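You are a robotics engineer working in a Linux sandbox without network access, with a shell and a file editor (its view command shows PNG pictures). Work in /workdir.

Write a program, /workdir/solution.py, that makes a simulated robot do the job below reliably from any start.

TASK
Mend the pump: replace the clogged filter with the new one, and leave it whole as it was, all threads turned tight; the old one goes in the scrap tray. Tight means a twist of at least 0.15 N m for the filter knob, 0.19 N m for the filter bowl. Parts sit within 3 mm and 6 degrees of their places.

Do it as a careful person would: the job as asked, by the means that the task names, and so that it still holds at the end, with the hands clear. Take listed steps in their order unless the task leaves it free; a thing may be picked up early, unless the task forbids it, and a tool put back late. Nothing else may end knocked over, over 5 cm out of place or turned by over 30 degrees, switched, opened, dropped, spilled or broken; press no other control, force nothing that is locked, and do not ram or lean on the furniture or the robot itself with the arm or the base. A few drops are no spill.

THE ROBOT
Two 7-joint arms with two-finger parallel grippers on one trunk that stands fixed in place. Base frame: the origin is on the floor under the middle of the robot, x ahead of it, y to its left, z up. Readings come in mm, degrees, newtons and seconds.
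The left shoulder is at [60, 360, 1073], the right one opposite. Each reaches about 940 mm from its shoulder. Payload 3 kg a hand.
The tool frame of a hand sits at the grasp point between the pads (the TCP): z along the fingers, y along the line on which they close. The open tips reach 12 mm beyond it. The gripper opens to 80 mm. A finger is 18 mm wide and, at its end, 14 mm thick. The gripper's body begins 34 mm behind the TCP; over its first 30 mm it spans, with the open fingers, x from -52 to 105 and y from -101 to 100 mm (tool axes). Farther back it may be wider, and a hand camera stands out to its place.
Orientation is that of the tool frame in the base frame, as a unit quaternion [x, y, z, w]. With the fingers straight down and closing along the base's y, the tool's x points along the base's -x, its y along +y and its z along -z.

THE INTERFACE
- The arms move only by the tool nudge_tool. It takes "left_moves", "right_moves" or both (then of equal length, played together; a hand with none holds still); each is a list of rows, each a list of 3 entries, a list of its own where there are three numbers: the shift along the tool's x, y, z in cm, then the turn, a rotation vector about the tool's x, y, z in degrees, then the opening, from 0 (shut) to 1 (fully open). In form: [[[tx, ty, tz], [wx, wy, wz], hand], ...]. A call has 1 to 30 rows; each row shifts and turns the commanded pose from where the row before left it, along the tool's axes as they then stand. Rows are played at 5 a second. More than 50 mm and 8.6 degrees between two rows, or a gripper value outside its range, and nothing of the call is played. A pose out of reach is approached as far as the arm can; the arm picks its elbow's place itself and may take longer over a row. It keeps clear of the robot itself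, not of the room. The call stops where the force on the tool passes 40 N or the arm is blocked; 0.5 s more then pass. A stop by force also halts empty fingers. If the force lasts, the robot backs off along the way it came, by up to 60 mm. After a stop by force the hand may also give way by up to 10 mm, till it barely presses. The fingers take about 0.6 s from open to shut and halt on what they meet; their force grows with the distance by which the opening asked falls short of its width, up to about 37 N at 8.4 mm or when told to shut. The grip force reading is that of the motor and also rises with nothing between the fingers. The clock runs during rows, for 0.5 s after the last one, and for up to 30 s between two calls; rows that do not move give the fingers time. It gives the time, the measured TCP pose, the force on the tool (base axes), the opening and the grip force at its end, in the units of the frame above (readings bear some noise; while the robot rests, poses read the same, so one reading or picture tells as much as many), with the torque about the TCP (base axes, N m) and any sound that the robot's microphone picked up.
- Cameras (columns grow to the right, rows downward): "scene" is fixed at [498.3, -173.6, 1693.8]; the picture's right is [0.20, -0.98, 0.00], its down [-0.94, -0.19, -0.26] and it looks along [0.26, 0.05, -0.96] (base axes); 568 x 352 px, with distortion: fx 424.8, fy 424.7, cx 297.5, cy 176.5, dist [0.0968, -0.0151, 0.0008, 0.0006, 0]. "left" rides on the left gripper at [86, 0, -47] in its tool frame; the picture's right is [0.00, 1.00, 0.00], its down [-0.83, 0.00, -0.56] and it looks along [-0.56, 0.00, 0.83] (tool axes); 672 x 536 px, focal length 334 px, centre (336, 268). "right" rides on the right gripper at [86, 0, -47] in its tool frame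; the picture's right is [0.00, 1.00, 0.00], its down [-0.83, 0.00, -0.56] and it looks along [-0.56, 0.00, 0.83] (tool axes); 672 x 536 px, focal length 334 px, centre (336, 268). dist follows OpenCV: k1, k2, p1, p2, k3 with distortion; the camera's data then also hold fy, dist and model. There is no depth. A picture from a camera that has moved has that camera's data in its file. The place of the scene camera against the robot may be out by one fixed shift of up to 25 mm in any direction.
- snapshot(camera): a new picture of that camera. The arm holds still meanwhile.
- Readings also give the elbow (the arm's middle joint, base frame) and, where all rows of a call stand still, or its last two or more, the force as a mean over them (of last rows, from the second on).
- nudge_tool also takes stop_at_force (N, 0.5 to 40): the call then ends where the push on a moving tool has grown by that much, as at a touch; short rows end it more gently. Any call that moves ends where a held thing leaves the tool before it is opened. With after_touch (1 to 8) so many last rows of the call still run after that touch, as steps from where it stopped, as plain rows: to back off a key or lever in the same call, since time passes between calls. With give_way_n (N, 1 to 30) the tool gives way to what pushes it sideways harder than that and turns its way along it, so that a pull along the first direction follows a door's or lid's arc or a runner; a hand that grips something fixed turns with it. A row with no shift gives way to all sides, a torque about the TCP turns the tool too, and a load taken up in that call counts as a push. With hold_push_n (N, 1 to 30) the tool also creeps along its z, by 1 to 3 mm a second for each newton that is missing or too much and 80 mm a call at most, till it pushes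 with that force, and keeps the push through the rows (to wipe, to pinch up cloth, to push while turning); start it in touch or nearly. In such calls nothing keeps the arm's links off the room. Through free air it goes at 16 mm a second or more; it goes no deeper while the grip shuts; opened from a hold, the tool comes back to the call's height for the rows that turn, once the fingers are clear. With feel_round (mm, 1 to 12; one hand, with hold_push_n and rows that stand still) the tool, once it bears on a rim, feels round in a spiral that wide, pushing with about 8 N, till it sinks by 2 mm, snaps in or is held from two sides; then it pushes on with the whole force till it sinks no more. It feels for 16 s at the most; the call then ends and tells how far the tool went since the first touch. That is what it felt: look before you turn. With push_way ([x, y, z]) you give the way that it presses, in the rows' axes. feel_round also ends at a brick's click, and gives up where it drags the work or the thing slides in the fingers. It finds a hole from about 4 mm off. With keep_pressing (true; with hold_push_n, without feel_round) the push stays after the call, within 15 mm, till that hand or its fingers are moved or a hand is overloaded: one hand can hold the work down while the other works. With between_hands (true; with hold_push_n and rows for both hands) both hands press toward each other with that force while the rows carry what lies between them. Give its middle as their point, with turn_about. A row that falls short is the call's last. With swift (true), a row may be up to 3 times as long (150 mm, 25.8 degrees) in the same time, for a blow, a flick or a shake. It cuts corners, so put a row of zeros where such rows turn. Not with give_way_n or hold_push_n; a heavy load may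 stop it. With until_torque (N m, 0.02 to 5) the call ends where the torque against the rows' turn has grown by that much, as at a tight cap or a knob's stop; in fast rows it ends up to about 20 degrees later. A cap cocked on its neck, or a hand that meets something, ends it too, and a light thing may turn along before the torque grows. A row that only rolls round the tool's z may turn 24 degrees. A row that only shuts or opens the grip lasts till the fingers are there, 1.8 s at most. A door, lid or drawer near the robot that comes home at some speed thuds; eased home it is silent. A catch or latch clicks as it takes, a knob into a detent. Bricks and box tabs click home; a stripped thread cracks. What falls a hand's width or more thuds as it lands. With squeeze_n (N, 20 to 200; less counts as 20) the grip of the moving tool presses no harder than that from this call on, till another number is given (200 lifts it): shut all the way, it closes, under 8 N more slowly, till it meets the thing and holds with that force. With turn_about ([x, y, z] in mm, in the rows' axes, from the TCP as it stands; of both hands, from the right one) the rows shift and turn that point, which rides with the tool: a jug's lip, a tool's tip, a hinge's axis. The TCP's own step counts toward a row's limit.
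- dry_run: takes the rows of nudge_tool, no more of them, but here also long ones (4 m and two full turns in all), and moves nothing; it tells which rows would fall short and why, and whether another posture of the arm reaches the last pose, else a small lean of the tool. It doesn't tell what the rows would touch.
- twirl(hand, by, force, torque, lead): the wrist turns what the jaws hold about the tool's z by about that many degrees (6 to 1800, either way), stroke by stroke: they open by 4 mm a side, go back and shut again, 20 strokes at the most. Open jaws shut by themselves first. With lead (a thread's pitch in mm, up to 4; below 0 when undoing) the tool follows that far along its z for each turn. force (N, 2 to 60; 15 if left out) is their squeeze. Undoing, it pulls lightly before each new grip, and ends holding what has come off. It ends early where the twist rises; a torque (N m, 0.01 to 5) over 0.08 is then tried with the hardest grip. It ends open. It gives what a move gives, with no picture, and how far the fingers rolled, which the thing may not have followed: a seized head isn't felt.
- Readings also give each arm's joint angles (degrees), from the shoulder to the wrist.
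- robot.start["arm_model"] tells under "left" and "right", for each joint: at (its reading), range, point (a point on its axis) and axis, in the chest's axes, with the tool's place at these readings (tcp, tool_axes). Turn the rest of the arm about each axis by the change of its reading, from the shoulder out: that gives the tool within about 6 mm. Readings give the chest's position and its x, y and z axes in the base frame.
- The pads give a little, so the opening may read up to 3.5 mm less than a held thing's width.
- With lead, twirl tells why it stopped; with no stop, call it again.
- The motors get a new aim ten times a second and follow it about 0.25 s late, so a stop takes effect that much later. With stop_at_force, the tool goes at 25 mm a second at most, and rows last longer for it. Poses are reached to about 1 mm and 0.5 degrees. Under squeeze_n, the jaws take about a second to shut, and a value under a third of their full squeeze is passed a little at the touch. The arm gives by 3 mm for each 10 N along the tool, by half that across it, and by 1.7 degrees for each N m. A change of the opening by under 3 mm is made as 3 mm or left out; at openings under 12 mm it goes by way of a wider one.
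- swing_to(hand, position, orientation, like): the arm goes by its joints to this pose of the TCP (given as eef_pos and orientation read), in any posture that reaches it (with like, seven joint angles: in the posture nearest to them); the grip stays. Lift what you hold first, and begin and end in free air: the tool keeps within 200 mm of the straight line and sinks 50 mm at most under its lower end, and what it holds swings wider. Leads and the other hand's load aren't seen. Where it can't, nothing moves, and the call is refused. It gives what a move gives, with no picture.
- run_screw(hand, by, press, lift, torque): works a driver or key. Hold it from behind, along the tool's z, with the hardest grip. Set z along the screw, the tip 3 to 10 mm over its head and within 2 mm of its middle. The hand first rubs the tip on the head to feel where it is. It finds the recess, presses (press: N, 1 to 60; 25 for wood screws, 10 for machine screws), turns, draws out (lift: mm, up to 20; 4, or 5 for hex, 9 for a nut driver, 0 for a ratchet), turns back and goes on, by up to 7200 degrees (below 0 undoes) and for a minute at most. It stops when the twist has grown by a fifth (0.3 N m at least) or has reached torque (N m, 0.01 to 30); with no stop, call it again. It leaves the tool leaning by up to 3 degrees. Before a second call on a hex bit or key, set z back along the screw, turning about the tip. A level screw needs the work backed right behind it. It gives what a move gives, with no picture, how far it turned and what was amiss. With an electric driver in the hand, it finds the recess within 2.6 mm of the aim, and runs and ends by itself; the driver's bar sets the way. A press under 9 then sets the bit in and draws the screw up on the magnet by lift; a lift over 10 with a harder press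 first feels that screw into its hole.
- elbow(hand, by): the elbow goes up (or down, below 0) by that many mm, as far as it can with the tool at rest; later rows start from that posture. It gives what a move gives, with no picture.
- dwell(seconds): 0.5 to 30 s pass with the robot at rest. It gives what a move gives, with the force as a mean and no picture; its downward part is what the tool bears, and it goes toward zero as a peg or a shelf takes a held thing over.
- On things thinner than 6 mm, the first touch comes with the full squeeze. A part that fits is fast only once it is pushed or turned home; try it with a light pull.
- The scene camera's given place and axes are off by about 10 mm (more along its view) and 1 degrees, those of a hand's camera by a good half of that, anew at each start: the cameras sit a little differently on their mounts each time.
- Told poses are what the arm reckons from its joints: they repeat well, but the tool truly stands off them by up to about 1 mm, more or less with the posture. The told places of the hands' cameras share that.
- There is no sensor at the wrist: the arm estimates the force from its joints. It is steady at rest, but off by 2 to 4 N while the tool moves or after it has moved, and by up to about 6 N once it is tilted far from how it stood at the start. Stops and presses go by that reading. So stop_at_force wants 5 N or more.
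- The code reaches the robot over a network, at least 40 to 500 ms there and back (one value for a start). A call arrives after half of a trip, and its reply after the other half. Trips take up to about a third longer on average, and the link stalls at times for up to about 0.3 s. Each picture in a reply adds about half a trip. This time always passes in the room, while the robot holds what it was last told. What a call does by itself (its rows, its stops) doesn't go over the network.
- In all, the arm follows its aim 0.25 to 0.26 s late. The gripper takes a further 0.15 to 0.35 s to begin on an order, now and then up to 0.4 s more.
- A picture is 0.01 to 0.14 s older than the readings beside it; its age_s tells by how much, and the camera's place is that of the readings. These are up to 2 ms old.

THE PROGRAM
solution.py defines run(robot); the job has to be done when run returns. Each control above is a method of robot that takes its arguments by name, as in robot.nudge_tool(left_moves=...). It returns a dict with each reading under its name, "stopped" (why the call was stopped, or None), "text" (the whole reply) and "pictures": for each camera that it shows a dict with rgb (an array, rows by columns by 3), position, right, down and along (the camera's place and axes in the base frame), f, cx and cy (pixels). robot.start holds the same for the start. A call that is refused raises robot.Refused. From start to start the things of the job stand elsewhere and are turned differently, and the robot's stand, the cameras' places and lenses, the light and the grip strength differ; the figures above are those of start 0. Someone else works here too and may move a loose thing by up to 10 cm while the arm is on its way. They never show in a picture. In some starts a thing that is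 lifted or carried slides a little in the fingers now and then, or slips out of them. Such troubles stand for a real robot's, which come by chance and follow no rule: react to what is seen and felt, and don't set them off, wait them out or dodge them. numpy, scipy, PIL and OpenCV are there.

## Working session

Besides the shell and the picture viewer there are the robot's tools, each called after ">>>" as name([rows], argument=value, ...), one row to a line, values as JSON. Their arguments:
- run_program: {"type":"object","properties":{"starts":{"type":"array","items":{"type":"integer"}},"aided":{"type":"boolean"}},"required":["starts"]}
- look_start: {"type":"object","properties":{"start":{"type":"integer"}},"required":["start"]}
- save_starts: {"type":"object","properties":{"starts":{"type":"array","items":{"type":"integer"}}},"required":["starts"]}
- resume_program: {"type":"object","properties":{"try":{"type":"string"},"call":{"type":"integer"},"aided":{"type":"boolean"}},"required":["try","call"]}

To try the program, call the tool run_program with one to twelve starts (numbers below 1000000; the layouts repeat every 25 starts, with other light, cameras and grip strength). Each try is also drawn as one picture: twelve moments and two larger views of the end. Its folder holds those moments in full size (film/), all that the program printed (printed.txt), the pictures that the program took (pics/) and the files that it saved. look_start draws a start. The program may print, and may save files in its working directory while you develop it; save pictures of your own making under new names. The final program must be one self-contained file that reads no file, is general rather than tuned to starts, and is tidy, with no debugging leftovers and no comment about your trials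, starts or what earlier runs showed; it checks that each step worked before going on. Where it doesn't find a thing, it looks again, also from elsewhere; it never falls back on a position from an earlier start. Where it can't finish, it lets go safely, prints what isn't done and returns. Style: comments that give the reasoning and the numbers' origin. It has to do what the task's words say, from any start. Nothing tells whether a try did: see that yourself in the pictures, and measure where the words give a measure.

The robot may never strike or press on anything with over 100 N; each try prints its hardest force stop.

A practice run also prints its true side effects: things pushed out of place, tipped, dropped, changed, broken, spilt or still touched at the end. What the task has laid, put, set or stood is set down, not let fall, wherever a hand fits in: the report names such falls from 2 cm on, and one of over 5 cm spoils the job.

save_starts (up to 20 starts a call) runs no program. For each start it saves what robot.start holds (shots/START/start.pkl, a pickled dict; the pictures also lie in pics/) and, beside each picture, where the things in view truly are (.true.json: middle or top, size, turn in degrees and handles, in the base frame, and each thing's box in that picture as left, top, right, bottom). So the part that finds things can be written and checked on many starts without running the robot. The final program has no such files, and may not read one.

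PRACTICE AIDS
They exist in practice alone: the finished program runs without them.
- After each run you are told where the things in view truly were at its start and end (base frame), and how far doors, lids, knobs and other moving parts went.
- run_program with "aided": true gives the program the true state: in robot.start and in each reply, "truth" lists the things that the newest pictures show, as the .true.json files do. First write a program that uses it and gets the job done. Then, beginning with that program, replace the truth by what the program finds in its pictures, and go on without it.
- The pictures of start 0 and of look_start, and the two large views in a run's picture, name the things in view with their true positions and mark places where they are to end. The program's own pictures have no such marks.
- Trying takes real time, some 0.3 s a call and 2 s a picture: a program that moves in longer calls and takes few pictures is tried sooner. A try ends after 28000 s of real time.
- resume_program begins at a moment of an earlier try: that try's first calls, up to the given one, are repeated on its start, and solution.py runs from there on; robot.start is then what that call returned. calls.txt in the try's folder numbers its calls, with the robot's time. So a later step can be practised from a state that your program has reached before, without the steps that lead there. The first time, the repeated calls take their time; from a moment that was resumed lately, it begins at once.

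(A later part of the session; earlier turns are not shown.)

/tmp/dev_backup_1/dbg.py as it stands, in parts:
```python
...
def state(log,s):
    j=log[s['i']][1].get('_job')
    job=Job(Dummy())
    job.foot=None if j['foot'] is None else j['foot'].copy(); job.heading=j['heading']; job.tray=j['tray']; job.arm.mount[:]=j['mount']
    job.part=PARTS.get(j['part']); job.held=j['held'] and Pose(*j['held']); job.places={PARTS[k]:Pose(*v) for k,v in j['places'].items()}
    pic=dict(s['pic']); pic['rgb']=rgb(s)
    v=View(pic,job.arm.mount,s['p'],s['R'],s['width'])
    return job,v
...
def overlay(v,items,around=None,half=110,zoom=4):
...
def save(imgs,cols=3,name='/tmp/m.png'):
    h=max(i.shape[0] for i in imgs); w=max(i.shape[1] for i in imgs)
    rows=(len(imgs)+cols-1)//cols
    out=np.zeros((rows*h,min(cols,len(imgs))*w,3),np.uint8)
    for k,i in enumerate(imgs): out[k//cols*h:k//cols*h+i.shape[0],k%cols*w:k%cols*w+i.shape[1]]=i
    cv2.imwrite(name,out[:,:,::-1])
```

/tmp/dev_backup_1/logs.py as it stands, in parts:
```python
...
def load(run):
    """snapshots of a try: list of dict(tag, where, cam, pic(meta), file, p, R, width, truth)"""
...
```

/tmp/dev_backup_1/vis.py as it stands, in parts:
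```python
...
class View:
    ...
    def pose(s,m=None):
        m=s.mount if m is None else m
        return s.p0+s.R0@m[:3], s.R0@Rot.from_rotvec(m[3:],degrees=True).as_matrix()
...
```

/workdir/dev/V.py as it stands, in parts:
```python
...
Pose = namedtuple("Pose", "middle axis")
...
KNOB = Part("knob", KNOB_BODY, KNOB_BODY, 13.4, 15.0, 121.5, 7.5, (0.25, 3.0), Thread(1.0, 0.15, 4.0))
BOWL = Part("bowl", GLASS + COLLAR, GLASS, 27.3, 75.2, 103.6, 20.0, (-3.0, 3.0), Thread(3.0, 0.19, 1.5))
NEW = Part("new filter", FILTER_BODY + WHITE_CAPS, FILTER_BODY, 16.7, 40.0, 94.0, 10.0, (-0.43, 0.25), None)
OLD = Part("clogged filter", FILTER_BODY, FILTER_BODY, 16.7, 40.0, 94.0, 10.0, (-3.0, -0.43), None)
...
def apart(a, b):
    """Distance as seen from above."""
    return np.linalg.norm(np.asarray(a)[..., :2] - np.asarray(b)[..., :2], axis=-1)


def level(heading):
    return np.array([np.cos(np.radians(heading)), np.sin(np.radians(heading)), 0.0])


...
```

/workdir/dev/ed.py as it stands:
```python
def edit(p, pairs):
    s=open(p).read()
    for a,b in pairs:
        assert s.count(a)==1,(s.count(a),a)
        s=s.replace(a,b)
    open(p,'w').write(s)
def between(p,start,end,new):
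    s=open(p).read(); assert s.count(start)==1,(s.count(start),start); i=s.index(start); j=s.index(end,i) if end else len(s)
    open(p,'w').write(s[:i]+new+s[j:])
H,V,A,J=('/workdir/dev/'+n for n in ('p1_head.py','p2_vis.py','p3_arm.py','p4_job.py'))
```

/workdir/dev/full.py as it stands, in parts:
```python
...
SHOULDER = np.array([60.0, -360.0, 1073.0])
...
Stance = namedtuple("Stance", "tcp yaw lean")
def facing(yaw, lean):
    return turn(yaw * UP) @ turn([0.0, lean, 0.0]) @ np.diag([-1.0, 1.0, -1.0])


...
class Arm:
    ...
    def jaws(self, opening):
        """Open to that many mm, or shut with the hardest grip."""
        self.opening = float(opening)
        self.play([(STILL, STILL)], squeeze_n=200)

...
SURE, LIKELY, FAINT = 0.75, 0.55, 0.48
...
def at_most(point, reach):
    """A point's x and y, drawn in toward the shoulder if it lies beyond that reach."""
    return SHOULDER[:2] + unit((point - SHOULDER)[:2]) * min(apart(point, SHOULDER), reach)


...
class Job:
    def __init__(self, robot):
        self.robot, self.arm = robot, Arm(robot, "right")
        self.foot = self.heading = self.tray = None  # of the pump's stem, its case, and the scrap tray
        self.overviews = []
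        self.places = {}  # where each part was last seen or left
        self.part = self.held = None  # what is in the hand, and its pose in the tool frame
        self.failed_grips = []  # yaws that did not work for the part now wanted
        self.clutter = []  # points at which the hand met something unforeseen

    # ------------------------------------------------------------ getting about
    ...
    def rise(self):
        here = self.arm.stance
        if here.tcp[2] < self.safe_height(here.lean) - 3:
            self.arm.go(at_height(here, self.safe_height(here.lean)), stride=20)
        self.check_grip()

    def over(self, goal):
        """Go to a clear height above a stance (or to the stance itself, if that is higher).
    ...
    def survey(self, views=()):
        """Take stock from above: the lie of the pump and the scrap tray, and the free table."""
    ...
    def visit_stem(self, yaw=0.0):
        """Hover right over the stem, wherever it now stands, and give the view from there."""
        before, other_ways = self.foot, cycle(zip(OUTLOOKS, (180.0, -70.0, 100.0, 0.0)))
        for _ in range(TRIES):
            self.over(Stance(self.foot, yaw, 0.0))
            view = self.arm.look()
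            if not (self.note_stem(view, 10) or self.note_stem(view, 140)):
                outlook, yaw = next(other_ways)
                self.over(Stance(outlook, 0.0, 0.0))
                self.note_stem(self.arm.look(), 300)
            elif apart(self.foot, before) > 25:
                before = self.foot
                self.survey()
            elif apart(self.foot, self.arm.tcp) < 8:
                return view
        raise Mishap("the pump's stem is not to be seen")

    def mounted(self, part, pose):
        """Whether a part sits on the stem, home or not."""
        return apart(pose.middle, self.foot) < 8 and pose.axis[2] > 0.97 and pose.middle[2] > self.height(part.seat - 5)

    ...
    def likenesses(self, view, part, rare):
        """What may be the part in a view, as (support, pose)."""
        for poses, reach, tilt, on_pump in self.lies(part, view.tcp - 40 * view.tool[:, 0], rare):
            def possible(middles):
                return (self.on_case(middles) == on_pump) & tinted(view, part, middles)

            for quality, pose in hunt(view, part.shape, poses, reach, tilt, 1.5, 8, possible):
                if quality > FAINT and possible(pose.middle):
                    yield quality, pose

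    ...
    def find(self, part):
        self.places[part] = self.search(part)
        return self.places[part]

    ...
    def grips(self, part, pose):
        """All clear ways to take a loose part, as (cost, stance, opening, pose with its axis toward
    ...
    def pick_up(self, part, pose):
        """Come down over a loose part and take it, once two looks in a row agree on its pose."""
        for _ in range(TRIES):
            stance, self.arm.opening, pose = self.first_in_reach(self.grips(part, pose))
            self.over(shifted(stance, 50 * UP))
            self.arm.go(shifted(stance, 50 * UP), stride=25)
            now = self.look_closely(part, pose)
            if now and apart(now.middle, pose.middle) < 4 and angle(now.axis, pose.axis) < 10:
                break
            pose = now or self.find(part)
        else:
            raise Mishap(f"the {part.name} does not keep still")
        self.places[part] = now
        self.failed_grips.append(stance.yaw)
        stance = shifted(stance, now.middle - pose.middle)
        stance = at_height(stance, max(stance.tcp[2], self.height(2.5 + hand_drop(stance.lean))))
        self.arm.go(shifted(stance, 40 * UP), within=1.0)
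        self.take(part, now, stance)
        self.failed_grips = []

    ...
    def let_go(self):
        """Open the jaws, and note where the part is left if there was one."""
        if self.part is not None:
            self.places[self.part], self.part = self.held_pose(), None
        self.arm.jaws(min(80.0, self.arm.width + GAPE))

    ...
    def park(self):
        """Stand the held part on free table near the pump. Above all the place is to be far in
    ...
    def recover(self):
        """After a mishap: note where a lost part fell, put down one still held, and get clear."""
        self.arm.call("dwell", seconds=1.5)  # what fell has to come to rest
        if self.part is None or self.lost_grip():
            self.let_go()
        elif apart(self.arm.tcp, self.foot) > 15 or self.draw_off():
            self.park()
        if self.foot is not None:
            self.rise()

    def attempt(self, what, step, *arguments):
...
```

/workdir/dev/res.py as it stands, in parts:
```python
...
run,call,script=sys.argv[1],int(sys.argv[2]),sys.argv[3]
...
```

```bash
cd /workdir; cat > /tmp/e.py <<'EOF'
from ed import *
edit(J,[('''        """Come down over a loose part and take it, once two looks in a row agree on its pose."""
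''','''        """Come down over a loose part and take it, once two looks in a row agree on its pose.
        The loose bowl is tall enough to be in the palm's way; if it is near, it is moved first."""
        bowl = self.places[BOWL]
        if part is not BOWL and not self.mounted(BOWL, bowl) and apart(bowl.middle, pose.middle) < 100:
            self.pick_up(BOWL, self.find(BOWL))
            self.park()
''')])
EOF
dev/py /tmp/e.py; python3 dev/res.py 023_start22 131 /tmp/x.py
```

```text
built from go<line_up<lower_onto_stem<put_on
```

>>> resume_program(try="023_start22", call=131, aided=true)

```text
start 22: the program ran to its end; ended at 1664 s after 658 calls; force stops 0; side effects: vf filter is still touched; picture: runs/049_start22/film.png
truly, at the start (base frame, mm): vacuum therapy pump middle [764.0, -120.0, 802.0], turned -115.0 degrees; filter middle [776.0, -421.0, 764.0], turned -82.0 degrees; filter knob middle [749.0, -153.0, 861.0], turned -115.0 degrees; filter bowl middle [749.0, -153.0, 844.0], turned -115.0 degrees; clogged filter middle [749.0, -153.0, 834.0], turned -115.0 degrees; scrap top [776.0, 102.0, 744.0], turned -64.0 degrees; scrap tray middle [776.0, 102.0, 754.0], turned -64.0 degrees
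truly, at the end (base frame, mm): vacuum therapy pump middle [763.0, -120.0, 802.0], turned -115.0 degrees; filter middle [748.0, -154.0, 901.0], turned -36.0 degrees; filter knob middle [650.0, -480.0, 747.0], turned 168.0 degrees; filter bowl middle [730.0, -278.0, 777.0], turned -105.0 degrees; clogged filter middle [746.0, 101.0, 764.0], turned -112.0 degrees; scrap top [776.0, 102.0, 744.0], turned -64.0 degrees; spares tray middle [826.0, -383.0, 746.0], turned -82.0 degrees; scrap tray middle [776.0, 102.0, 754.0], turned -64.0 degrees; leaflet middle [1077.0, -264.0, 873.0], turned -91.0 degrees
drop 35/170: (([-48.0, -101.0, 15.0], 90), ([763.0, -120.0], -115.0))
   after 93s: (([1.0, 2.0, 93.0], 180), ([763.0, -120.0], -115.0))
drop 55/180: (([-36.0, -68.0, 15.0], 90), ([763.0, -120.0], -115.0))
   after 65s: (([0.0, -0.0, 93.0], 180), ([763.0, -120.0], -115.0))
drop 25/10: (([-70.0, 68.0, 16.0], 90), ([763.0, -120.0], -115.0))
   after 153s: (([-0.0, 1.0, 93.0], 0), ([763.0, -120.0], -115.0))
drop 60/0: (([-70.0, 109.0, 15.0], 90), ([763.0, -120.0], -115.0))
Trying to place: the new filter does not keep still.
Trying to place: the new filter does not keep still.
   after 394s: (([0.0, 1.0, 93.0], 180), ([763.0, -120.0], -115.0))
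drop 70/175: (([-42.0, -64.0, 15.0], 90), ([763.0, -120.0], -115.0))
   after 91s: (([0.0, 1.0, 93.0], 180), ([763.0, -120.0], -115.0))
drop 5/20: (([2.0, 62.0, 81.0], 0), ([763.0, -120.0], -115.0))
   after 71s: (([1.0, 1.0, 93.0], 0), ([763.0, -120.0], -115.0))
drop 40/90: (([-105.0, 16.0, 15.0], 90), ([763.0, -120.0], -115.0))
   after 100s: (([0.0, -0.0, 93.0], 0), ([763.0, -120.0], -115.0))
drop 100/5: (([10.0, 125.0, 77.0], 90), ([763.0, -120.0], -115.0))
   after 74s: (([-0.0, 1.0, 93.0], 0), ([763.0, -120.0], -115.0))
```

```bash
cd /workdir; python3 dev/trace.py runs/049_start22 200 420 | grep -v " dry " | cut -c1-200 | sed 's/<place<body//; s/foot=\[[^]]*\] P[^ ]* //; s/ K\[.*//' | grep -n "look_closely\|go<pick_up\|_where\|jaws" | head -70
```

```text
5:205 nudge go<pick_up<fetch t=784 p=[627.  -78.8 822.6] y=-0 l=0 w=51.0
6:206 snaps look_closely<pick_up<fetch N[628,-78,760]
7:207 nudge go<pick_up<fetch t=786 p=[627.9 -78.6 810.7] y=-0 l=0 w=51.0
10:210 nudge jaws<take<pick_up<fetch t=791 p=[627.5 -78.6 771.2] y=-0 l=0 w=32.8
17:217 nudge jaws<let_go<lower_onto_stem t=804 p=[ 748.4 -153.4  845.1] y=-0 l=0 w=50.8
19:219 snaps _where<body foot=None P[763,-120,802]y-115 N[748,-153,834]
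27:227 nudge jaws<take<straddle<<lambda><body t=815 p=[ 748.3 -153.1  845.7] y=0 l=0 w=32.5
32:232 nudge jaws<body t=825 p=[773.  -97.9 890.2] y=0 l=0 w=80.0
33:233 nudge jaws<let_go<body t=826 p=[773.  -97.9 890.2] y=0 l=0 w=80.0
36:236 snaps _where<body foot=None P[763,-120,802]y-115 N[678,-44,756]t90
42:243 nudge go<pick_up<fetch t=851 p=[799.8 -84.8 880.8] y=-60 l=0 w=51.0
43:244 snaps look_closely<pick_up<fetch N[678,-44,756]t90
50:252 nudge go<pick_up<fetch t=875 p=[800.  -84.8 879.5] y=-60 l=0 w=51.0
51:253 snaps look_closely<pick_up<fetch N[678,-44,756]t90
58:261 nudge go<pick_up<fetch t=900 p=[799.7 -84.9 879.1] y=-60 l=0 w=51.0
59:262 snaps look_closely<pick_up<fetch N[678,-44,756]t90
66:270 nudge go<pick_up<fetch t=925 p=[799.8 -83.4 879.3] y=-60 l=0 w=51.0
67:271 snaps look_closely<pick_up<fetch N[678,-44,756]t90
74:278 nudge jaws<let_go<recover<body t=944 p=[ 752.5 -100.2  980.2] y=160 l=0 w=69.0
80:285 nudge go<pick_up<fetch t=969 p=[799.5 -84.4 879.9] y=-60 l=0 w=51.0
81:286 snaps look_closely<pick_up<fetch N[678,-44,756]t90
88:294 nudge go<pick_up<fetch t=994 p=[798.7 -84.2 878.8] y=-60 l=0 w=51.0
89:295 snaps look_closely<pick_up<fetch N[678,-44,756]t90
96:303 nudge go<pick_up<fetch t=1018 p=[798.9 -84.5 879.2] y=-59 l=0 w=51.0
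97:304 snaps look_closely<pick_up<fetch N[678,-44,756]t90
104:312 nudge go<pick_up<fetch t=1043 p=[799.2 -83.9 880.1] y=-60 l=0 w=51.0
105:313 snaps look_closely<pick_up<fetch N[678,-44,756]t90
112:320 nudge jaws<let_go<recover<body t=1063 p=[752.1 -99.3 980.6] y=160 l=0 w=69.0
118:327 nudge go<pick_up<fetch t=1088 p=[799.7 -84.6 878.4] y=-60 l=0 w=51.0
119:328 snaps look_closely<pick_up<fetch N[678,-44,756]t90
128:338 nudge go<pick_up<fetch t=1138 p=[680.  -43.9 821.3] y=-6 l=8 w=58.0
129:339 snaps look_closely<pick_up<fetch N[678,-44,756]t90
130:340 nudge go<pick_up<fetch t=1139 p=[676.6 -44.6 813.3] y=-7 l=7 w=58.0
134:344 nudge jaws<take<pick_up<fetch t=1146 p=[677.6 -44.3 773.1] y=-7 l=7 w=39.7
138:349 nudge jaws<let_go<set_down<park<fetch t=1157 p=[ 649.7 -357.4  773.6] y=90 l=0 w=57.7
144:356 nudge go<pick_up<fetch t=1172 p=[ 638.3 -360.4  814.4] y=0 l=22 w=51.6
145:357 snaps look_closely<pick_up<fetch N[650,-361,756]t90
146:358 nudge go<pick_up<fetch t=1173 p=[ 638.2 -362.   803.8] y=0 l=22 w=51.6
149:361 nudge jaws<take<pick_up<fetch t=1178 p=[ 637.8 -361.7  762.9] y=0 l=23 w=33.1
153:366 nudge jaws<let_go<set_down<park<fetch t=1190 p=[626.6 -76.7 774.6] y=130 l=60 w=51.0
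159:373 nudge go<pick_up<fetch t=1202 p=[627.4 -78.  821.7] y=0 l=0 w=51.0
160:374 snaps look_closely<pick_up<fetch N[628,-78,760]t180
161:375 nudge go<pick_up<fetch t=1203 p=[627.6 -78.1 811.9] y=-0 l=0 w=51.0
162:376 nudge go<pick_up<fetch t=1204 p=[629.2 -79.2 810.8] y=0 l=0 w=51.0
163:377 nudge go<pick_up<fetch t=1205 p=[627.8 -78.2 810.7] y=0 l=0 w=51.0
166:380 nudge jaws<take<pick_up<fetch t=1210 p=[628.  -78.1 771.3] y=0 l=0 w=33.1
172:386 nudge jaws<let_go<lower_onto_stem t=1222 p=[ 748.  -153.9  845.3] y=-0 l=0 w=51.0
174:388 snaps _where<body foot=None P[763,-120,802]y-115 N[748,-153,834]t180
180:394 nudge jaws<take<straddle<<lambda><body t=1232 p=[ 747.9 -154.   845.6] y=0 l=0 w=32.5
185:399 nudge jaws<body t=1242 p=[ 714.  -214.4  865.1] y=0 l=0 w=79.5
186:400 nudge jaws<let_go<body t=1243 p=[ 714.  -214.4  865.1] y=0 l=0 w=79.5
189:403 snaps _where<body foot=None P[763,-120,802]y-115 N[706,-218,756]t90
195:410 nudge go<pick_up<pick_up<fetch t=1258 p=[ 729.4 -281.3  849.5] y=10 l=0 w=72.5
196:411 snaps look_closely<pick_up<pick_up<fetch N[706,-218,756]t90
197:412 nudge go<pick_up<pick_up<fetch t=1260 p=[ 729.2 -280.4  839.1] y=10 l=0 w=72.5
200:415 nudge jaws<take<pick_up<pick_up<fetch t=1265 p=[ 729.1 -280.3  798.1] y=10 l=0 w=54.2
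204:420 nudge jaws<let_go<set_down<park<pick_up<fetch t=1276 p=[629.4 -79.4 798.4] y=-0 l=0 w=72.2
```

```bash
cd /workdir; cat > /tmp/e.py <<'EOF'
from ed import *
edit(J,[('''        self.failed_grips = []  # yaws that did not work for the part now wanted
''','''        self.failed_grips = []  # yaws that did not work for the part now wanted
        self.decoys = []  # places where it seemed to be, but was not at a closer look
'''),
('''                if quality > FAINT and possible(pose.middle):
''','''                if quality > FAINT and possible(pose.middle) and all(apart(pose.middle, at) > 8 for at in self.decoys):
'''),
('''            pose = now or self.find(part)
''','''            if now is None:
                self.decoys.append(pose.middle)
            pose = now or self.find(part)
'''),
('''        self.places[part] = now
''','''        self.places[part], self.decoys = now, []
'''),
('''        self.arm.call("dwell", seconds=1.5)  # what fell has to come to rest
''','''        self.arm.call("dwell", seconds=1.5)  # what fell has to come to rest
        self.decoys = []
''')])
EOF
dev/py /tmp/e.py; cat > dev/x_drop4.py <<'EOF'
NAMES = {KNOB: "filter knob", NEW: "filter", BOWL: "filter bowl", OLD: "clogged filter"}
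def _where(job, robot, part):
    rep = robot.snapshot(camera="right"); T = {t["name"]: t for t in rep["truth"]}
    if NAMES[part] not in T:
        T.update({t["name"]: t for t in robot.snapshot(camera="scene")["truth"]})
    t = T.get(NAMES[part]); p = T.get("vacuum therapy pump")
    return (t and ((np.array(t["centre"]) - job.foot).round().tolist(), t["tilt"])), p and (p["centre"][:2], p["yaw"])
def body(job, robot):
    part = OLD; a = job.arm
    job.survey()
    for share in PLAN:
        spot = job.foot + share * (job.tray.mean(0) - job.foot)
        if job.part is None:
            job.pick_up(part, job.find(part))
        job.over(Stance(np.r_[at_most(spot, 770), job.foot[2]], 20.0, -10.0))
        a.jaws(80)
        a.opening = 80.0; job.let_go(); a.call("dwell", seconds=2); job.rise()
        print(f"drop {share}:", _where(job, robot, part)); t0 = a.reply["clock"]
        if not job.attempt("scrap", job.scrap):
            print("FAILED"); break
        job.rise(); print(f"   after {a.reply['clock'] - t0:.0f}s:", _where(job, robot, part))
TRIES = 4
EOF
(cat dev/x_drop4.py; echo 'PLAN=[0.03,0.1,0.2,0.3,0.4,0.5,0.6,0.7,0.8]') > /tmp/x.py;  python3 dev/res.py 023_start22 101 /tmp/x.py
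```

```text
built from go<rise<draw_off<scrap
```

>>> resume_program(try="023_start22", call=101, aided=true)

```text
start 22: the program ran to its end; ended at 1364 s after 711 calls; force stops 0; side effects: none; picture: runs/050_start22/film.png
truly, at the start (base frame, mm): vacuum therapy pump middle [764.0, -120.0, 802.0], turned -115.0 degrees; filter middle [776.0, -421.0, 764.0], turned -82.0 degrees; filter knob middle [749.0, -153.0, 861.0], turned -115.0 degrees; filter bowl middle [749.0, -153.0, 844.0], turned -115.0 degrees; clogged filter middle [749.0, -153.0, 834.0], turned -115.0 degrees; scrap top [776.0, 102.0, 744.0], turned -64.0 degrees; scrap tray middle [776.0, 102.0, 754.0], turned -64.0 degrees
truly, at the end (base frame, mm): vacuum therapy pump middle [763.0, -120.0, 802.0], turned -115.0 degrees; filter middle [776.0, -421.0, 764.0], turned -82.0 degrees; filter knob middle [650.0, -480.0, 747.0], turned 168.0 degrees; filter bowl middle [649.0, -280.0, 777.0], turned 65.0 degrees; clogged filter middle [760.0, 103.0, 760.0], turned -57.0 degrees; scrap top [776.0, 103.0, 744.0], turned -64.0 degrees; scrap tray middle [776.0, 103.0, 754.0], turned -64.0 degrees
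drop 0.03: (([7.0, 65.0, 81.0], 180), ([763.0, -120.0], -115.0))
   after 35s: (([11.0, 241.0, 23.0], 180), ([763.0, -120.0], -115.0))
drop 0.1: (([-20.0, 66.0, 77.0], 90), ([763.0, -120.0], -115.0))
   after 75s: (([6.0, 254.0, 19.0], 90), ([763.0, -120.0], -115.0))
drop 0.2: (([3.0, 54.0, 77.0], 90), ([763.0, -120.0], -115.0))
   after 41s: (([8.0, 239.0, 19.0], 90), ([763.0, -120.0], -115.0))
drop 0.3: (([8.0, 74.0, 84.0], 66), ([763.0, -120.0], -115.0))
   after 56s: (([5.0, 252.0, 19.0], 90), ([763.0, -120.0], -115.0))
drop 0.4: (([33.0, 112.0, 77.0], 90), ([763.0, -120.0], -115.0))
Trying to scrap: the clogged filter does not keep still.
Trying to scrap: the clogged filter does not keep still.
Trying to scrap: the clogged filter does not keep still.
   after 186s: (([4.0, 235.0, 19.0], 90), ([763.0, -120.0], -115.0))
drop 0.5: (([-55.0, 125.0, 15.0], 90), ([763.0, -120.0], -115.0))
   after 42s: (([4.0, 235.0, 19.0], 90), ([763.0, -120.0], -115.0))
drop 0.6: (([-46.0, 142.0, 15.0], 90), ([763.0, -120.0], -115.0))
   after 52s: (([1.0, 250.0, 23.0], 180), ([763.0, -120.0], -115.0))
drop 0.7: (([-31.0, 146.0, 15.0], 90), ([763.0, -120.0], -115.0))
Trying to scrap: the fingers came down on something at the clogged filter.
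Trying to scrap: the fingers came down on something at the clogged filter.
   after 136s: (([-4.0, 241.0, 19.0], 90), ([763.0, -120.0], -115.0))
drop 0.8: (([-83.0, 154.0, 15.0], 90), ([763.0, -120.0], -115.0))
   after 50s: (([12.0, 257.0, 19.0], 90), ([763.0, -120.0], -115.0))
```

```bash
cd /workdir; python3 dev/trace.py runs/050_start22 0 711 | grep -v " dry " | cut -c1-220 | sed 's/<scrap<body//; s/foot=\[[^]]*\] P[^ ]* //; s/ N\[[^ ]*//; s/ K\[[^ ]*//; s/ B\[[^ ]*//' > /tmp/tr.txt; grep -n "_where" /tmp/tr.txt | cut -c1-90; awk '/O\[781,-42/{f=1} f{print; n++} n>45{exit}' /tmp/tr.txt; grep -B3 -A3 "feel<take.*STOP" /tmp/tr.txt | cut -c1-150 | head -50
```

```text
14:13 snaps _where<body foot=None P[763,-120,802]y-115 O[755,-89,822]t180
38:48 snaps _where<body foot=None P[763,-120,802]y-115 O[759,87,764]t180
56:82 snaps _where<body foot=None P[763,-120,802]y-115 O[728,-88,818]t90
95:134 snaps _where<body foot=None P[763,-120,802]y-115 O[754,100,760]t90
112:154 snaps _where<body foot=None P[763,-120,802]y-115 O[751,-100,818]t90
138:190 snaps _where<body foot=None P[763,-120,802]y-115 O[756,85,760]t90
153:208 snaps _where<body foot=None P[763,-120,802]y-115 O[756,-80,825]t66
182:248 snaps _where<body foot=None P[763,-120,802]y-115 O[753,98,760]t90
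197:266 snaps _where<body foot=None P[763,-120,802]y-115 O[781,-42,818]t90
292:384 snaps _where<body foot=None P[763,-120,802]y-115 O[752,81,760]t90
311:409 snaps _where<body foot=None P[763,-120,802]y-115 O[693,-29,756]t90
337:445 snaps _where<body foot=None P[763,-120,802]y-115 O[752,81,760]t90
358:473 snaps _where<body foot=None P[763,-120,802]y-115 O[702,-12,756]t90
383:529 snaps _where<body foot=None P[763,-120,802]y-115 O[749,96,764]t180
398:565 snaps _where<body foot=None P[763,-120,802]y-115 O[717,-8,756]t90
462:656 snaps _where<body foot=None P[763,-120,802]y-115 O[744,87,760]t90
479:676 snaps _where<body foot=None P[763,-120,802]y-115 O[665,0,756]t90
505:711 snaps _where<body foot=None P[763,-120,802]y-115 O[760,103,760]t90
266 snaps _where<body foot=None P[763,-120,802]y-115 O[781,-42,818]t90
267 nudge go<over<find_tray<scrapped t=758 p=[673.8  36.6 950.3] y=33 l=0 w=80.0
268 snaps find_tray<scrapped O[781,-42,818]t90
269 nudge go<over<search<find<scrapped t=760 p=[737.7 -62.9 940.5] y=-0 l=0 w=80.0
270 snaps search<find<scrapped O[781,-42,818]t90
272 nudge go<over<pick_up t=768 p=[783.5 -41.9 940.9] y=81 l=0 w=58.0
273 nudge go<pick_up t=770 p=[784.  -41.5 880.1] y=81 l=0 w=58.0
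274 snaps look_closely<pick_up O[781,-42,818]t90
276 nudge go<rise<over<pick_up t=772 p=[784.2 -42.3 940.3] y=81 l=0 w=58.0
277 nudge go<over<pick_up t=777 p=[779.6 -38.4 939.9] y=-81 l=0 w=58.0
278 nudge go<pick_up t=779 p=[779.9 -38.6 878.5] y=-80 l=0 w=58.0
279 snaps look_closely<pick_up O[781,-42,818]t90
281 nudge go<rise<over<pick_up t=782 p=[780.2 -39.  940.1] y=-80 l=0 w=58.0
282 nudge go<over<pick_up t=786 p=[783.9 -46.6 940.8] y=81 l=0 w=58.0
283 nudge go<pick_up t=788 p=[781.6 -45.7 876.7] y=80 l=0 w=58.0
284 snaps look_closely<pick_up O[781,-42,818]t90
286 nudge go<rise<over<pick_up t=790 p=[782.4 -46.1 942. ] y=80 l=0 w=58.0
287 nudge go<over<pick_up t=795 p=[779.9 -37.  939.1] y=-81 l=0 w=58.0
288 nudge go<pick_up t=796 p=[780.1 -38.4 878.8] y=-80 l=0 w=58.0
289 snaps look_closely<pick_up O[781,-42,818]t90
290 dwell recover<body t=799 p=[780.  -38.5 878.9] y=-80 l=0 w=58.0
291 nudge jaws<let_go<recover<body t=800 p=[780.  -38.6 879. ] y=-80 l=0 w=76.0
292 nudge go<rise<recover<body t=802 p=[780.2 -38.4 940.5] y=-80 l=0 w=76.0
293 nudge go<over<find_tray<scrapped t=805 p=[672.9  36.6 950.4] y=33 l=0 w=76.0
294 snaps find_tray<scrapped O[781,-42,818]t90
295 nudge go<over<search<find<scrapped t=807 p=[737.4 -62.7 941.5] y=-0 l=0 w=76.0
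296 snaps search<find<scrapped O[781,-42,818]t90
298 nudge go<over<pick_up t=816 p=[783.6 -42.2 940.2] y=81 l=0 w=58.0
299 nudge go<pick_up t=818 p=[783.  -41.9 878.5] y=81 l=0 w=58.0
300 snaps look_closely<pick_up O[781,-42,818]t90
302 nudge go<rise<over<pick_up t=821 p=[783.3 -41.3 940.6] y=81 l=0 w=58.0
303 nudge go<over<pick_up t=825 p=[780.  -39.  940.5] y=-81 l=0 w=58.0
304 nudge go<pick_up t=827 p=[779.8 -37.6 878.8] y=-80 l=0 w=58.0
305 snaps look_closely<pick_up O[781,-42,818]t90
307 nudge go<rise<over<pick_up t=829 p=[780.1 -37.4 942.3] y=-80 l=0 w=58.0
308 nudge go<over<pick_up t=834 p=[783.  -47.1 939.3] y=81 l=0 w=58.0
309 nudge go<pick_up t=835 p=[783.4 -46.5 877.3] y=80 l=0 w=58.0
310 snaps look_closely<pick_up O[781,-42,818]t90
312 nudge go<rise<over<pick_up t=838 p=[783.4 -46.7 940.4] y=80 l=0 w=58.0
313 nudge go<over<pick_up t=843 p=[780.6 -38.3 940.9] y=-80 l=0 w=58.0
314 nudge go<pick_up t=844 p=[779.7 -38.6 878.7] y=-80 l=0 w=58.0
315 snaps look_closely<pick_up O[781,-42,818]t90
316 dwell recover<body t=846 p=[779.6 -38.6 878.7] y=-80 l=0 w=58.0
317 nudge jaws<let_go<recover<body t=848 p=[779.6 -38.6 878.7] y=-81 l=0 w=76.0
318 nudge go<rise<recover<body t=849 p=[779.4 -38.6 940.5] y=-81 l=0 w=76.0
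319 nudge go<over<find_tray<scrapped t=853 p=[672.1  36.4 951. ] y=33 l=0 w=76.0
576 nudge go<pick_up t=1163 p=[716.2  -8.4 816. ] y=158 l=45 w=58.0
577 nudge go<pick_up t=1163 p=[717.2  -7.2 817.3] y=158 l=45 w=58.0
578 nudge go<pick_up t=1164 p=[716.2  -8.4 816.2] y=158 l=45 w=58.0
579 nudge feel<take<pick_up t=1167 p=[717.1  -6.7 783. ] y=158 l=45 w=58.0 STOP stopped in row 12 (right hand): the force on the tool change
580 nudge feel<take<pick_up t=1168 p=[716.9  -7.5 784.9] y=158 l=45 w=58.0
581 nudge feel<take<pick_up t=1170 p=[717.3  -7.3 783.2] y=158 l=45 w=58.0 STOP stopped in row 3 (right hand): the force on the tool changed
582 dwell recover<body t=1172 p=[717.3  -7.3 783.2] y=158 l=45 w=58.0
583 nudge jaws<let_go<recover<body t=1173 p=[717.3  -7.4 783.3] y=158 l=45 w=76.0
584 nudge go<rise<recover<body t=1175 p=[717.2  -7.4 943.5] y=158 l=45 w=76.0
--
595 nudge go<pick_up t=1203 p=[717.2  -8.4 813.7] y=-22 l=15 w=58.0
596 nudge go<pick_up t=1204 p=[715.7  -7.4 812.4] y=-22 l=15 w=58.0
597 nudge go<pick_up t=1205 p=[716.9  -8.6 813.7] y=-21 l=15 w=58.0
598 nudge feel<take<pick_up t=1208 p=[716.5  -8.2 782.3] y=-21 l=15 w=58.0 STOP stopped in row 12 (right hand): the force on the tool change
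599 nudge feel<take<pick_up t=1208 p=[716.3  -8.2 783.3] y=-21 l=15 w=58.0
600 nudge feel<take<pick_up t=1210 p=[716.8  -8.4 782.3] y=-21 l=15 w=58.0 STOP stopped in row 3 (right hand): the force on the tool changed
601 dwell recover<body t=1212 p=[716.8  -8.4 782.4] y=-21 l=15 w=58.0
602 nudge jaws<let_go<recover<body t=1213 p=[716.8  -8.4 782.5] y=-21 l=14 w=76.0
603 nudge go<rise<recover<body t=1215 p=[715.6  -7.8 942.2] y=-21 l=14 w=76.0
```

```bash
cd /workdir; cat > /tmp/e.py <<'EOF'
from ed import *
edit(J,[('''        for _ in range(TRIES):
            stance, self.arm.opening, pose''','''        for slack in range(4, 4 + 2 * TRIES, 2):  # looks from opposite sides may differ by 6 for good
            stance, self.arm.opening, pose'''),
("apart(now.middle, pose.middle) < 4 and","apart(now.middle, pose.middle) < slack and")])
EOF
dev/py /tmp/e.py; (cat dev/x_drop3.py; echo 'PART=KNOB;PLAN=[(3,90),(6,180),(10,10),(14,120),(22,170),(30,30),(40,150),(60,160),(8,270)]') > /tmp/x.py; python3 dev/res.py 023_start22 152 /tmp/x.py
```

```text
built from go<line_up<lower_onto_stem<put_on
```

>>> resume_program(try="023_start22", call=152, aided=true)

```text
start 22: the program ran to its end; ended at 798 s after 221 calls; force stops 0; side effects: none; picture: runs/051_start22/film.png
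truly, at the start (base frame, mm): vacuum therapy pump middle [764.0, -120.0, 802.0], turned -115.0 degrees; filter middle [776.0, -421.0, 764.0], turned -82.0 degrees; filter knob middle [749.0, -153.0, 861.0], turned -115.0 degrees; filter bowl middle [749.0, -153.0, 844.0], turned -115.0 degrees; clogged filter middle [749.0, -153.0, 834.0], turned -115.0 degrees; scrap top [776.0, 102.0, 744.0], turned -64.0 degrees; scrap tray middle [776.0, 102.0, 754.0], turned -64.0 degrees
truly, at the end (base frame, mm): vacuum therapy pump middle [763.0, -120.0, 802.0], turned -115.0 degrees; filter middle [748.0, -153.0, 834.0], turned -80.0 degrees; filter knob middle [762.0, -92.0, 809.0], turned -143.0 degrees; filter bowl middle [649.0, -280.0, 777.0], turned 65.0 degrees; clogged filter middle [746.0, 101.0, 764.0], turned -112.0 degrees; scrap top [776.0, 102.0, 744.0], turned -64.0 degrees; scrap tray middle [776.0, 102.0, 754.0], turned -64.0 degrees; spares tray middle [826.0, -386.0, 746.0], turned -83.0 degrees; leaflet middle [1077.0, -264.0, 873.0], turned -91.0 degrees
drop 3/90: (([-36.0, 17.0, 71.0], 168), ([763.0, -120.0], -115.0))
   after 124s: (([-0.0, 1.0, 126.0], 0), ([763.0, -120.0], -115.0))
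drop 6/180: (([120.0, -116.0, 6.0], 180), ([763.0, -120.0], -115.0))
Trying to place: the fingers came down on something at the knob.
   after 85s: (([0.0, 0.0, 126.0], 0), ([763.0, -120.0], -115.0))
drop 10/10: (([15.0, 62.0, 68.0], 180), ([763.0, -120.0], -115.0))
Trying to place: there is no clear way for the hand to get there.
Trying to place: there is no clear way for the hand to get there.
Trying to place: there is no clear way for the hand to get there.
Trying to place: there is no clear way for the hand to get there.
FAILED
```

```bash
cd /workdir; python3 dev/trace.py runs/051_start22 175 221 | cut -c1-200 | sed 's/<place<body//; s/foot=\[[^]]*\] P[^ ]* //; s/ B\[.*//' | head -30; cat > /tmp/t.py <<'EOF'
from dbg import *
R='/workdir/runs/051_start22'
log,snaps=load(R)
s=[s for s in snaps if log[s['i']][1].get('_job')][-1]
job,view=state(log,s)
pose=Pose(*log[-1][1]['_job']['places']['knob']); print(pose, (pose.middle-job.foot)@level(job.heading),(pose.middle-job.foot)@level(job.heading+90), job.heading)
g=sorted(job.grips(KNOB,pose),key=lambda g:g[0]); print(len(g)); 
for x in g[:8]: print(x[:3], np.linalg.norm(x[1].tcp-207*facing(x[1].yaw,x[1].lean)[:,2]-SHOULDER))
save([overlay(view,[(KNOB.shape,pose)],half=120,zoom=3)])
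EOF
dev/py /tmp/t.py
```

```text
175 twirl twirl<unscrew<body t=732 p=[ 747.7 -153.5  874.9] y=5 l=0 w=41.5 STOP the twist at the wrist rose to the torque asked for
176 nudge jaws<twirl<unscrew<body t=733 p=[ 747.7 -153.5  874.9] y=5 l=0 w=44.4
177 nudge go<rise<over<visit_stem<straddle<unscrew<body t=734 p=[ 747.7 -153.8  941. ] y=5 l=0 w=44.4
178 nudge go<over<visit_stem<straddle<unscrew<body t=735 p=[ 747.8 -154.   941.3] y=-0 l=0 w=44.4
179 snaps visit_stem<straddle<unscrew<body N[748,-153,834] K[748,-153,867]
180 nudge go<straddle<unscrew<body t=737 p=[ 747.5 -153.1  893.8] y=-0 l=0 w=44.4
181 nudge feel<take<straddle<unscrew<body t=739 p=[ 747.8 -154.   874.7] y=-0 l=0 w=44.4
182 nudge go<take<straddle<unscrew<body t=740 p=[ 747.7 -152.7  874.4] y=-0 l=0 w=44.4
183 nudge go<take<straddle<unscrew<body t=740 p=[ 746.6 -154.2  875.4] y=-0 l=0 w=44.4
184 nudge go<take<straddle<unscrew<body t=741 p=[ 747.9 -154.1  874.4] y=-0 l=0 w=44.4
185 nudge jaws<take<straddle<unscrew<body t=743 p=[ 748.4 -153.8  874.7] y=-0 l=0 w=26.1
186 twirl twirl<unscrew<body t=755 p=[ 748.6 -153.4  874.9] y=9 l=0 w=40.9 STOP the twist at the wrist rose to the torque asked for
187 nudge jaws<twirl<unscrew<body t=756 p=[ 748.6 -153.4  874.9] y=9 l=0 w=44.7
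188 nudge go<rise<over<visit_stem<straddle<unscrew<body t=758 p=[ 748.1 -153.2  940.5] y=9 l=0 w=44.7
189 nudge go<over<visit_stem<straddle<unscrew<body t=759 p=[ 748.2 -153.5  940.5] y=-0 l=0 w=44.7
190 snaps visit_stem<straddle<unscrew<body N[748,-153,834] K[748,-153,867]
191 nudge go<straddle<unscrew<body t=760 p=[ 747.  -153.7  895.4] y=0 l=0 w=44.7
192 nudge feel<take<straddle<unscrew<body t=762 p=[ 747.4 -154.2  874.5] y=0 l=0 w=44.7
193 nudge go<take<straddle<unscrew<body t=763 p=[ 747.2 -153.2  875.7] y=-0 l=0 w=44.7
194 nudge go<take<straddle<unscrew<body t=764 p=[ 748.1 -154.   874.5] y=-0 l=0 w=44.7
195 nudge go<take<straddle<unscrew<body t=765 p=[ 748.1 -153.5  875.5] y=-0 l=0 w=44.7
196 nudge jaws<take<straddle<unscrew<body t=766 p=[ 747.3 -153.6  875.2] y=-0 l=0 w=26.1
197 nudge feel<draw_off<unscrew<body t=770 p=[ 747.7 -153.7  879.8] y=-0 l=0 w=26.1
198 nudge feel<draw_off<unscrew<body t=771 p=[ 747.7 -153.4  887.4] y=-0 l=0 w=26.1
199 nudge go<rise<draw_off<unscrew<body t=772 p=[ 747.7 -153.5  897.3] y=-0 l=0 w=26.1
200 nudge go<over<body t=773 p=[ 749.9 -143.9  898.7] y=0 l=0 w=26.1
201 nudge jaws<body t=775 p=[ 749.9 -143.9  898.3] y=0 l=0 w=79.8
202 nudge jaws<let_go<body t=776 p=[ 749.9 -143.8  898.3] y=0 l=0 w=79.8
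203 dwell body t=778 p=[ 749.9 -143.8  898.3] y=0 l=0 w=79.8
204 nudge go<rise<body t=780 p=[ 749.8 -144.2  940.7] y=0 l=0 w=79.8
Pose(middle=array([763.02, -92.29, 807.38]), axis=array([-0.02,  0.01, -1.  ])) 62.61706189994786 10.949986708417086 66
0
```

View /tmp/m.png

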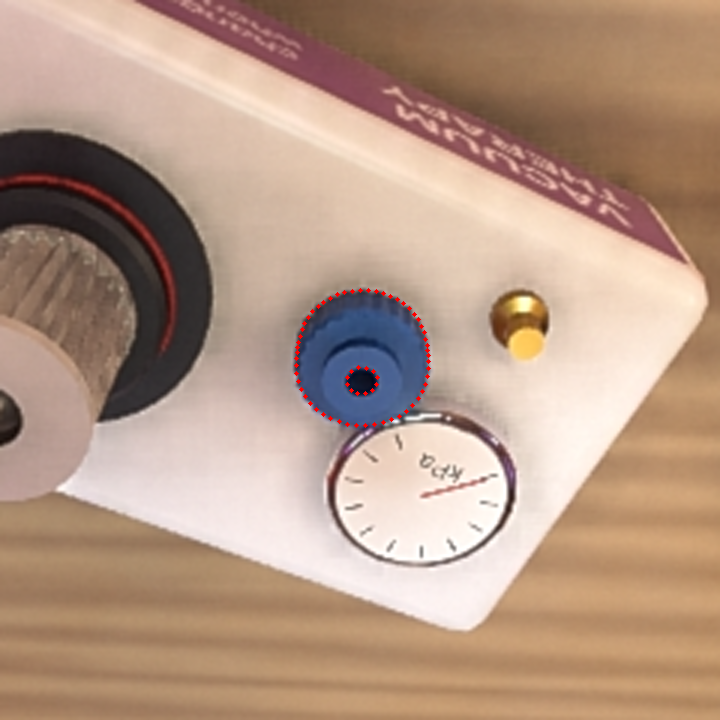

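```bash
cd /workdir; ls dev; wc -l dev/p*.py; cat dev/p1_head.py
```

```text
V.py
a1.py
a2.py
a3.py
b.sh
cal0.py
cal1.py
cal2.py
cal3.py
dbg.py
e1.py
e10.py
e11.py
e2.py
e3.py
e4.py
e5.py
e6.py
e7.py
e8.py
e9.py
ed.py
full.py
lib0.py
log_tail.py
logs.py
mc.py
mk.sh
mont.py
mounts.pkl
mounts2.pkl
mounts3.pkl
old_vis.py
p1_head.py
p2_vis.py
p3_arm.py
p4_job.py
p_vis.py
pick.py
py
res.py
shapes0.py
show.py
t1.py
t2.py
t3.py
t4.py
t5.py
t6.py
trace.py
vis.py
x_break.py
x_curve.py
x_drop.py
x_drop2.py
x_drop3.py
x_drop4.py
x_hand.py
x_jam.py
   70 dev/p1_head.py
  327 dev/p2_vis.py
  159 dev/p3_arm.py
  760 dev/p4_job.py
  131 dev/p_vis.py
   11 dev/pick.py
 1458 total
"""Change the filter of the vacuum pump.

Bowl off, knob off, clogged filter into the scrap tray, new filter on, knob on and tight,
bowl on and tight. The right hand does the work and its camera does the seeing.

Every part is round about one axis, so it is found by the outline that a few circles would
show, and its pose is just a middle and an axis. Each step begins by looking where its part
is and ends by checking the result; after a slip, or when a thing was moved, it is run again.

Units are mm, degrees, N and N m, in the base frame unless a comment says otherwise.
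"""
from collections import namedtuple
from contextlib import suppress
from itertools import cycle, product

import cv2
import numpy as np
from scipy.ndimage import maximum_filter1d
from scipy.optimize import least_squares
from scipy.spatial.transform import Rotation

UP = np.array([0.0, 0.0, 1.0])

Pose = namedtuple("Pose", "middle axis")
Curve = namedtuple("Curve", "kind radius low high key count")
Thread = namedtuple("Thread", "pitch tight stride")
Part = namedtuple("Part", "name shape mounted_shape radius height seat grip blueness thread")


class Mishap(Exception):
    """Something went other than planned. The step may still work when it is run again."""


# ---------------------------------------------------------------- the things of the job

# A key weighs the step in red, green and blue from outside an edge to inside it.
DARK, PALE, BLUE, ANY = (-1 / 3,) * 3, (1 / 3,) * 3, (-1.0, 0.0, 0.6), (0.0,) * 3
BLACK = (-1 / 8,) * 3  # black on white: only a very strong step counts in full

# The edges that this pump's parts show (see contour), heights counted from a part's middle.
KNOB_BODY = (Curve("low", 13.5, -3.1, 6.1, BLUE, 24), Curve("high", 13.5, -3.1, 6.1, BLUE, 24),
             Curve("side", 13.7, -3.1, 6.1, BLUE, 8), Curve("bore", 3.1, -7.5, 7.2, (0, 0, -1), 12))
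FILTER_BODY = (Curve("low", 17.0, -19.7, 19.7, ANY, 24), Curve("high", 17.0, -19.7, 19.7, ANY, 24),
               Curve("side", 16.5, -17.0, 17.0, ANY, 16), Curve("bore", 5.7, -19.7, 19.7, DARK, 16))
WHITE_CAPS = (Curve("lip", 17.0, -17.0, 17.0, PALE, 16), Curve("low", 17.0, -17.0, 17.0, ANY, 12))
GLASS = (Curve("side", 26.7, -25.4, 30.0, ANY, 20), Curve("high", 26.6, -25.4, 34.0, ANY, 28))
COLLAR = (Curve("low", 27.4, -36.9, -25.6, DARK, 40), Curve("high", 27.5, -36.9, -25.6, DARK, 16),
          Curve("through", 23.8, -36.9, -25.6, PALE, 24))

# seat: height of the middle over the table when the part is in its place on the pump.
# grip: the TCP goes this far above the middle, which keeps the fingertips (12 beyond the TCP)
#       off what lies under the part and the palm (34 behind it) off its top.
# blueness: the range of its colour (see blueness); it alone tells the two filters apart.
# thread: the pitch, the twist that the task calls tight, and the turn between two readings
#       of the twist, which is small for the bowl because it comes home hard.
KNOB = Part("knob", KNOB_BODY, KNOB_BODY, 13.4, 15.0, 121.5, 7.5, (0.25, 3.0), Thread(1.0, 0.15, 4.0))
BOWL = Part("bowl", GLASS + COLLAR, GLASS, 27.3, 75.2, 103.6, 20.0, (-3.0, 3.0), Thread(3.0, 0.19, 1.5))
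NEW = Part("new filter", FILTER_BODY + WHITE_CAPS, FILTER_BODY, 16.7, 40.0, 94.0, 10.0, (-0.43, 0.25), None)
OLD = Part("clogged filter", FILTER_BODY, FILTER_BODY, 16.7, 40.0, 94.0, 10.0, (-3.0, -0.43), None)
THREAD_LENGTH = 6.0  # both threaded parts stand this much higher when they just rest on their threads

# The pump is placed by the foot of its stem: the point of the filter's axis at table height.
FLANGE = (Curve("low", 30.4, 62.1, 67.0, BLACK, 48),)
WHOLE_STEM = FLANGE + tuple(c._replace(low=c.low + KNOB.seat, high=c.high + KNOB.seat) for c in KNOB_BODY)
PUMP_TOP = 60.0
PUMP_SHORT, PUMP_LONG = 55.0, 126.0  # from the stem to three sides of the case, and to the gauge's side
# What stands on the case, as x (toward the gauge), y, radius and top: flange, spigot, stem, gauge, hose barb.
POSTS = ((0, 0, 30.4, 67), (0, 0, 24, 74), (0, 0, 5, 124), (88, -12, 22, 71), (88, 34, 7, 85))
SCRAP_SIZE, SCRAP_RIM, TRAY_FLOOR = (130.0, 150.0), 28.0, 4.0
```

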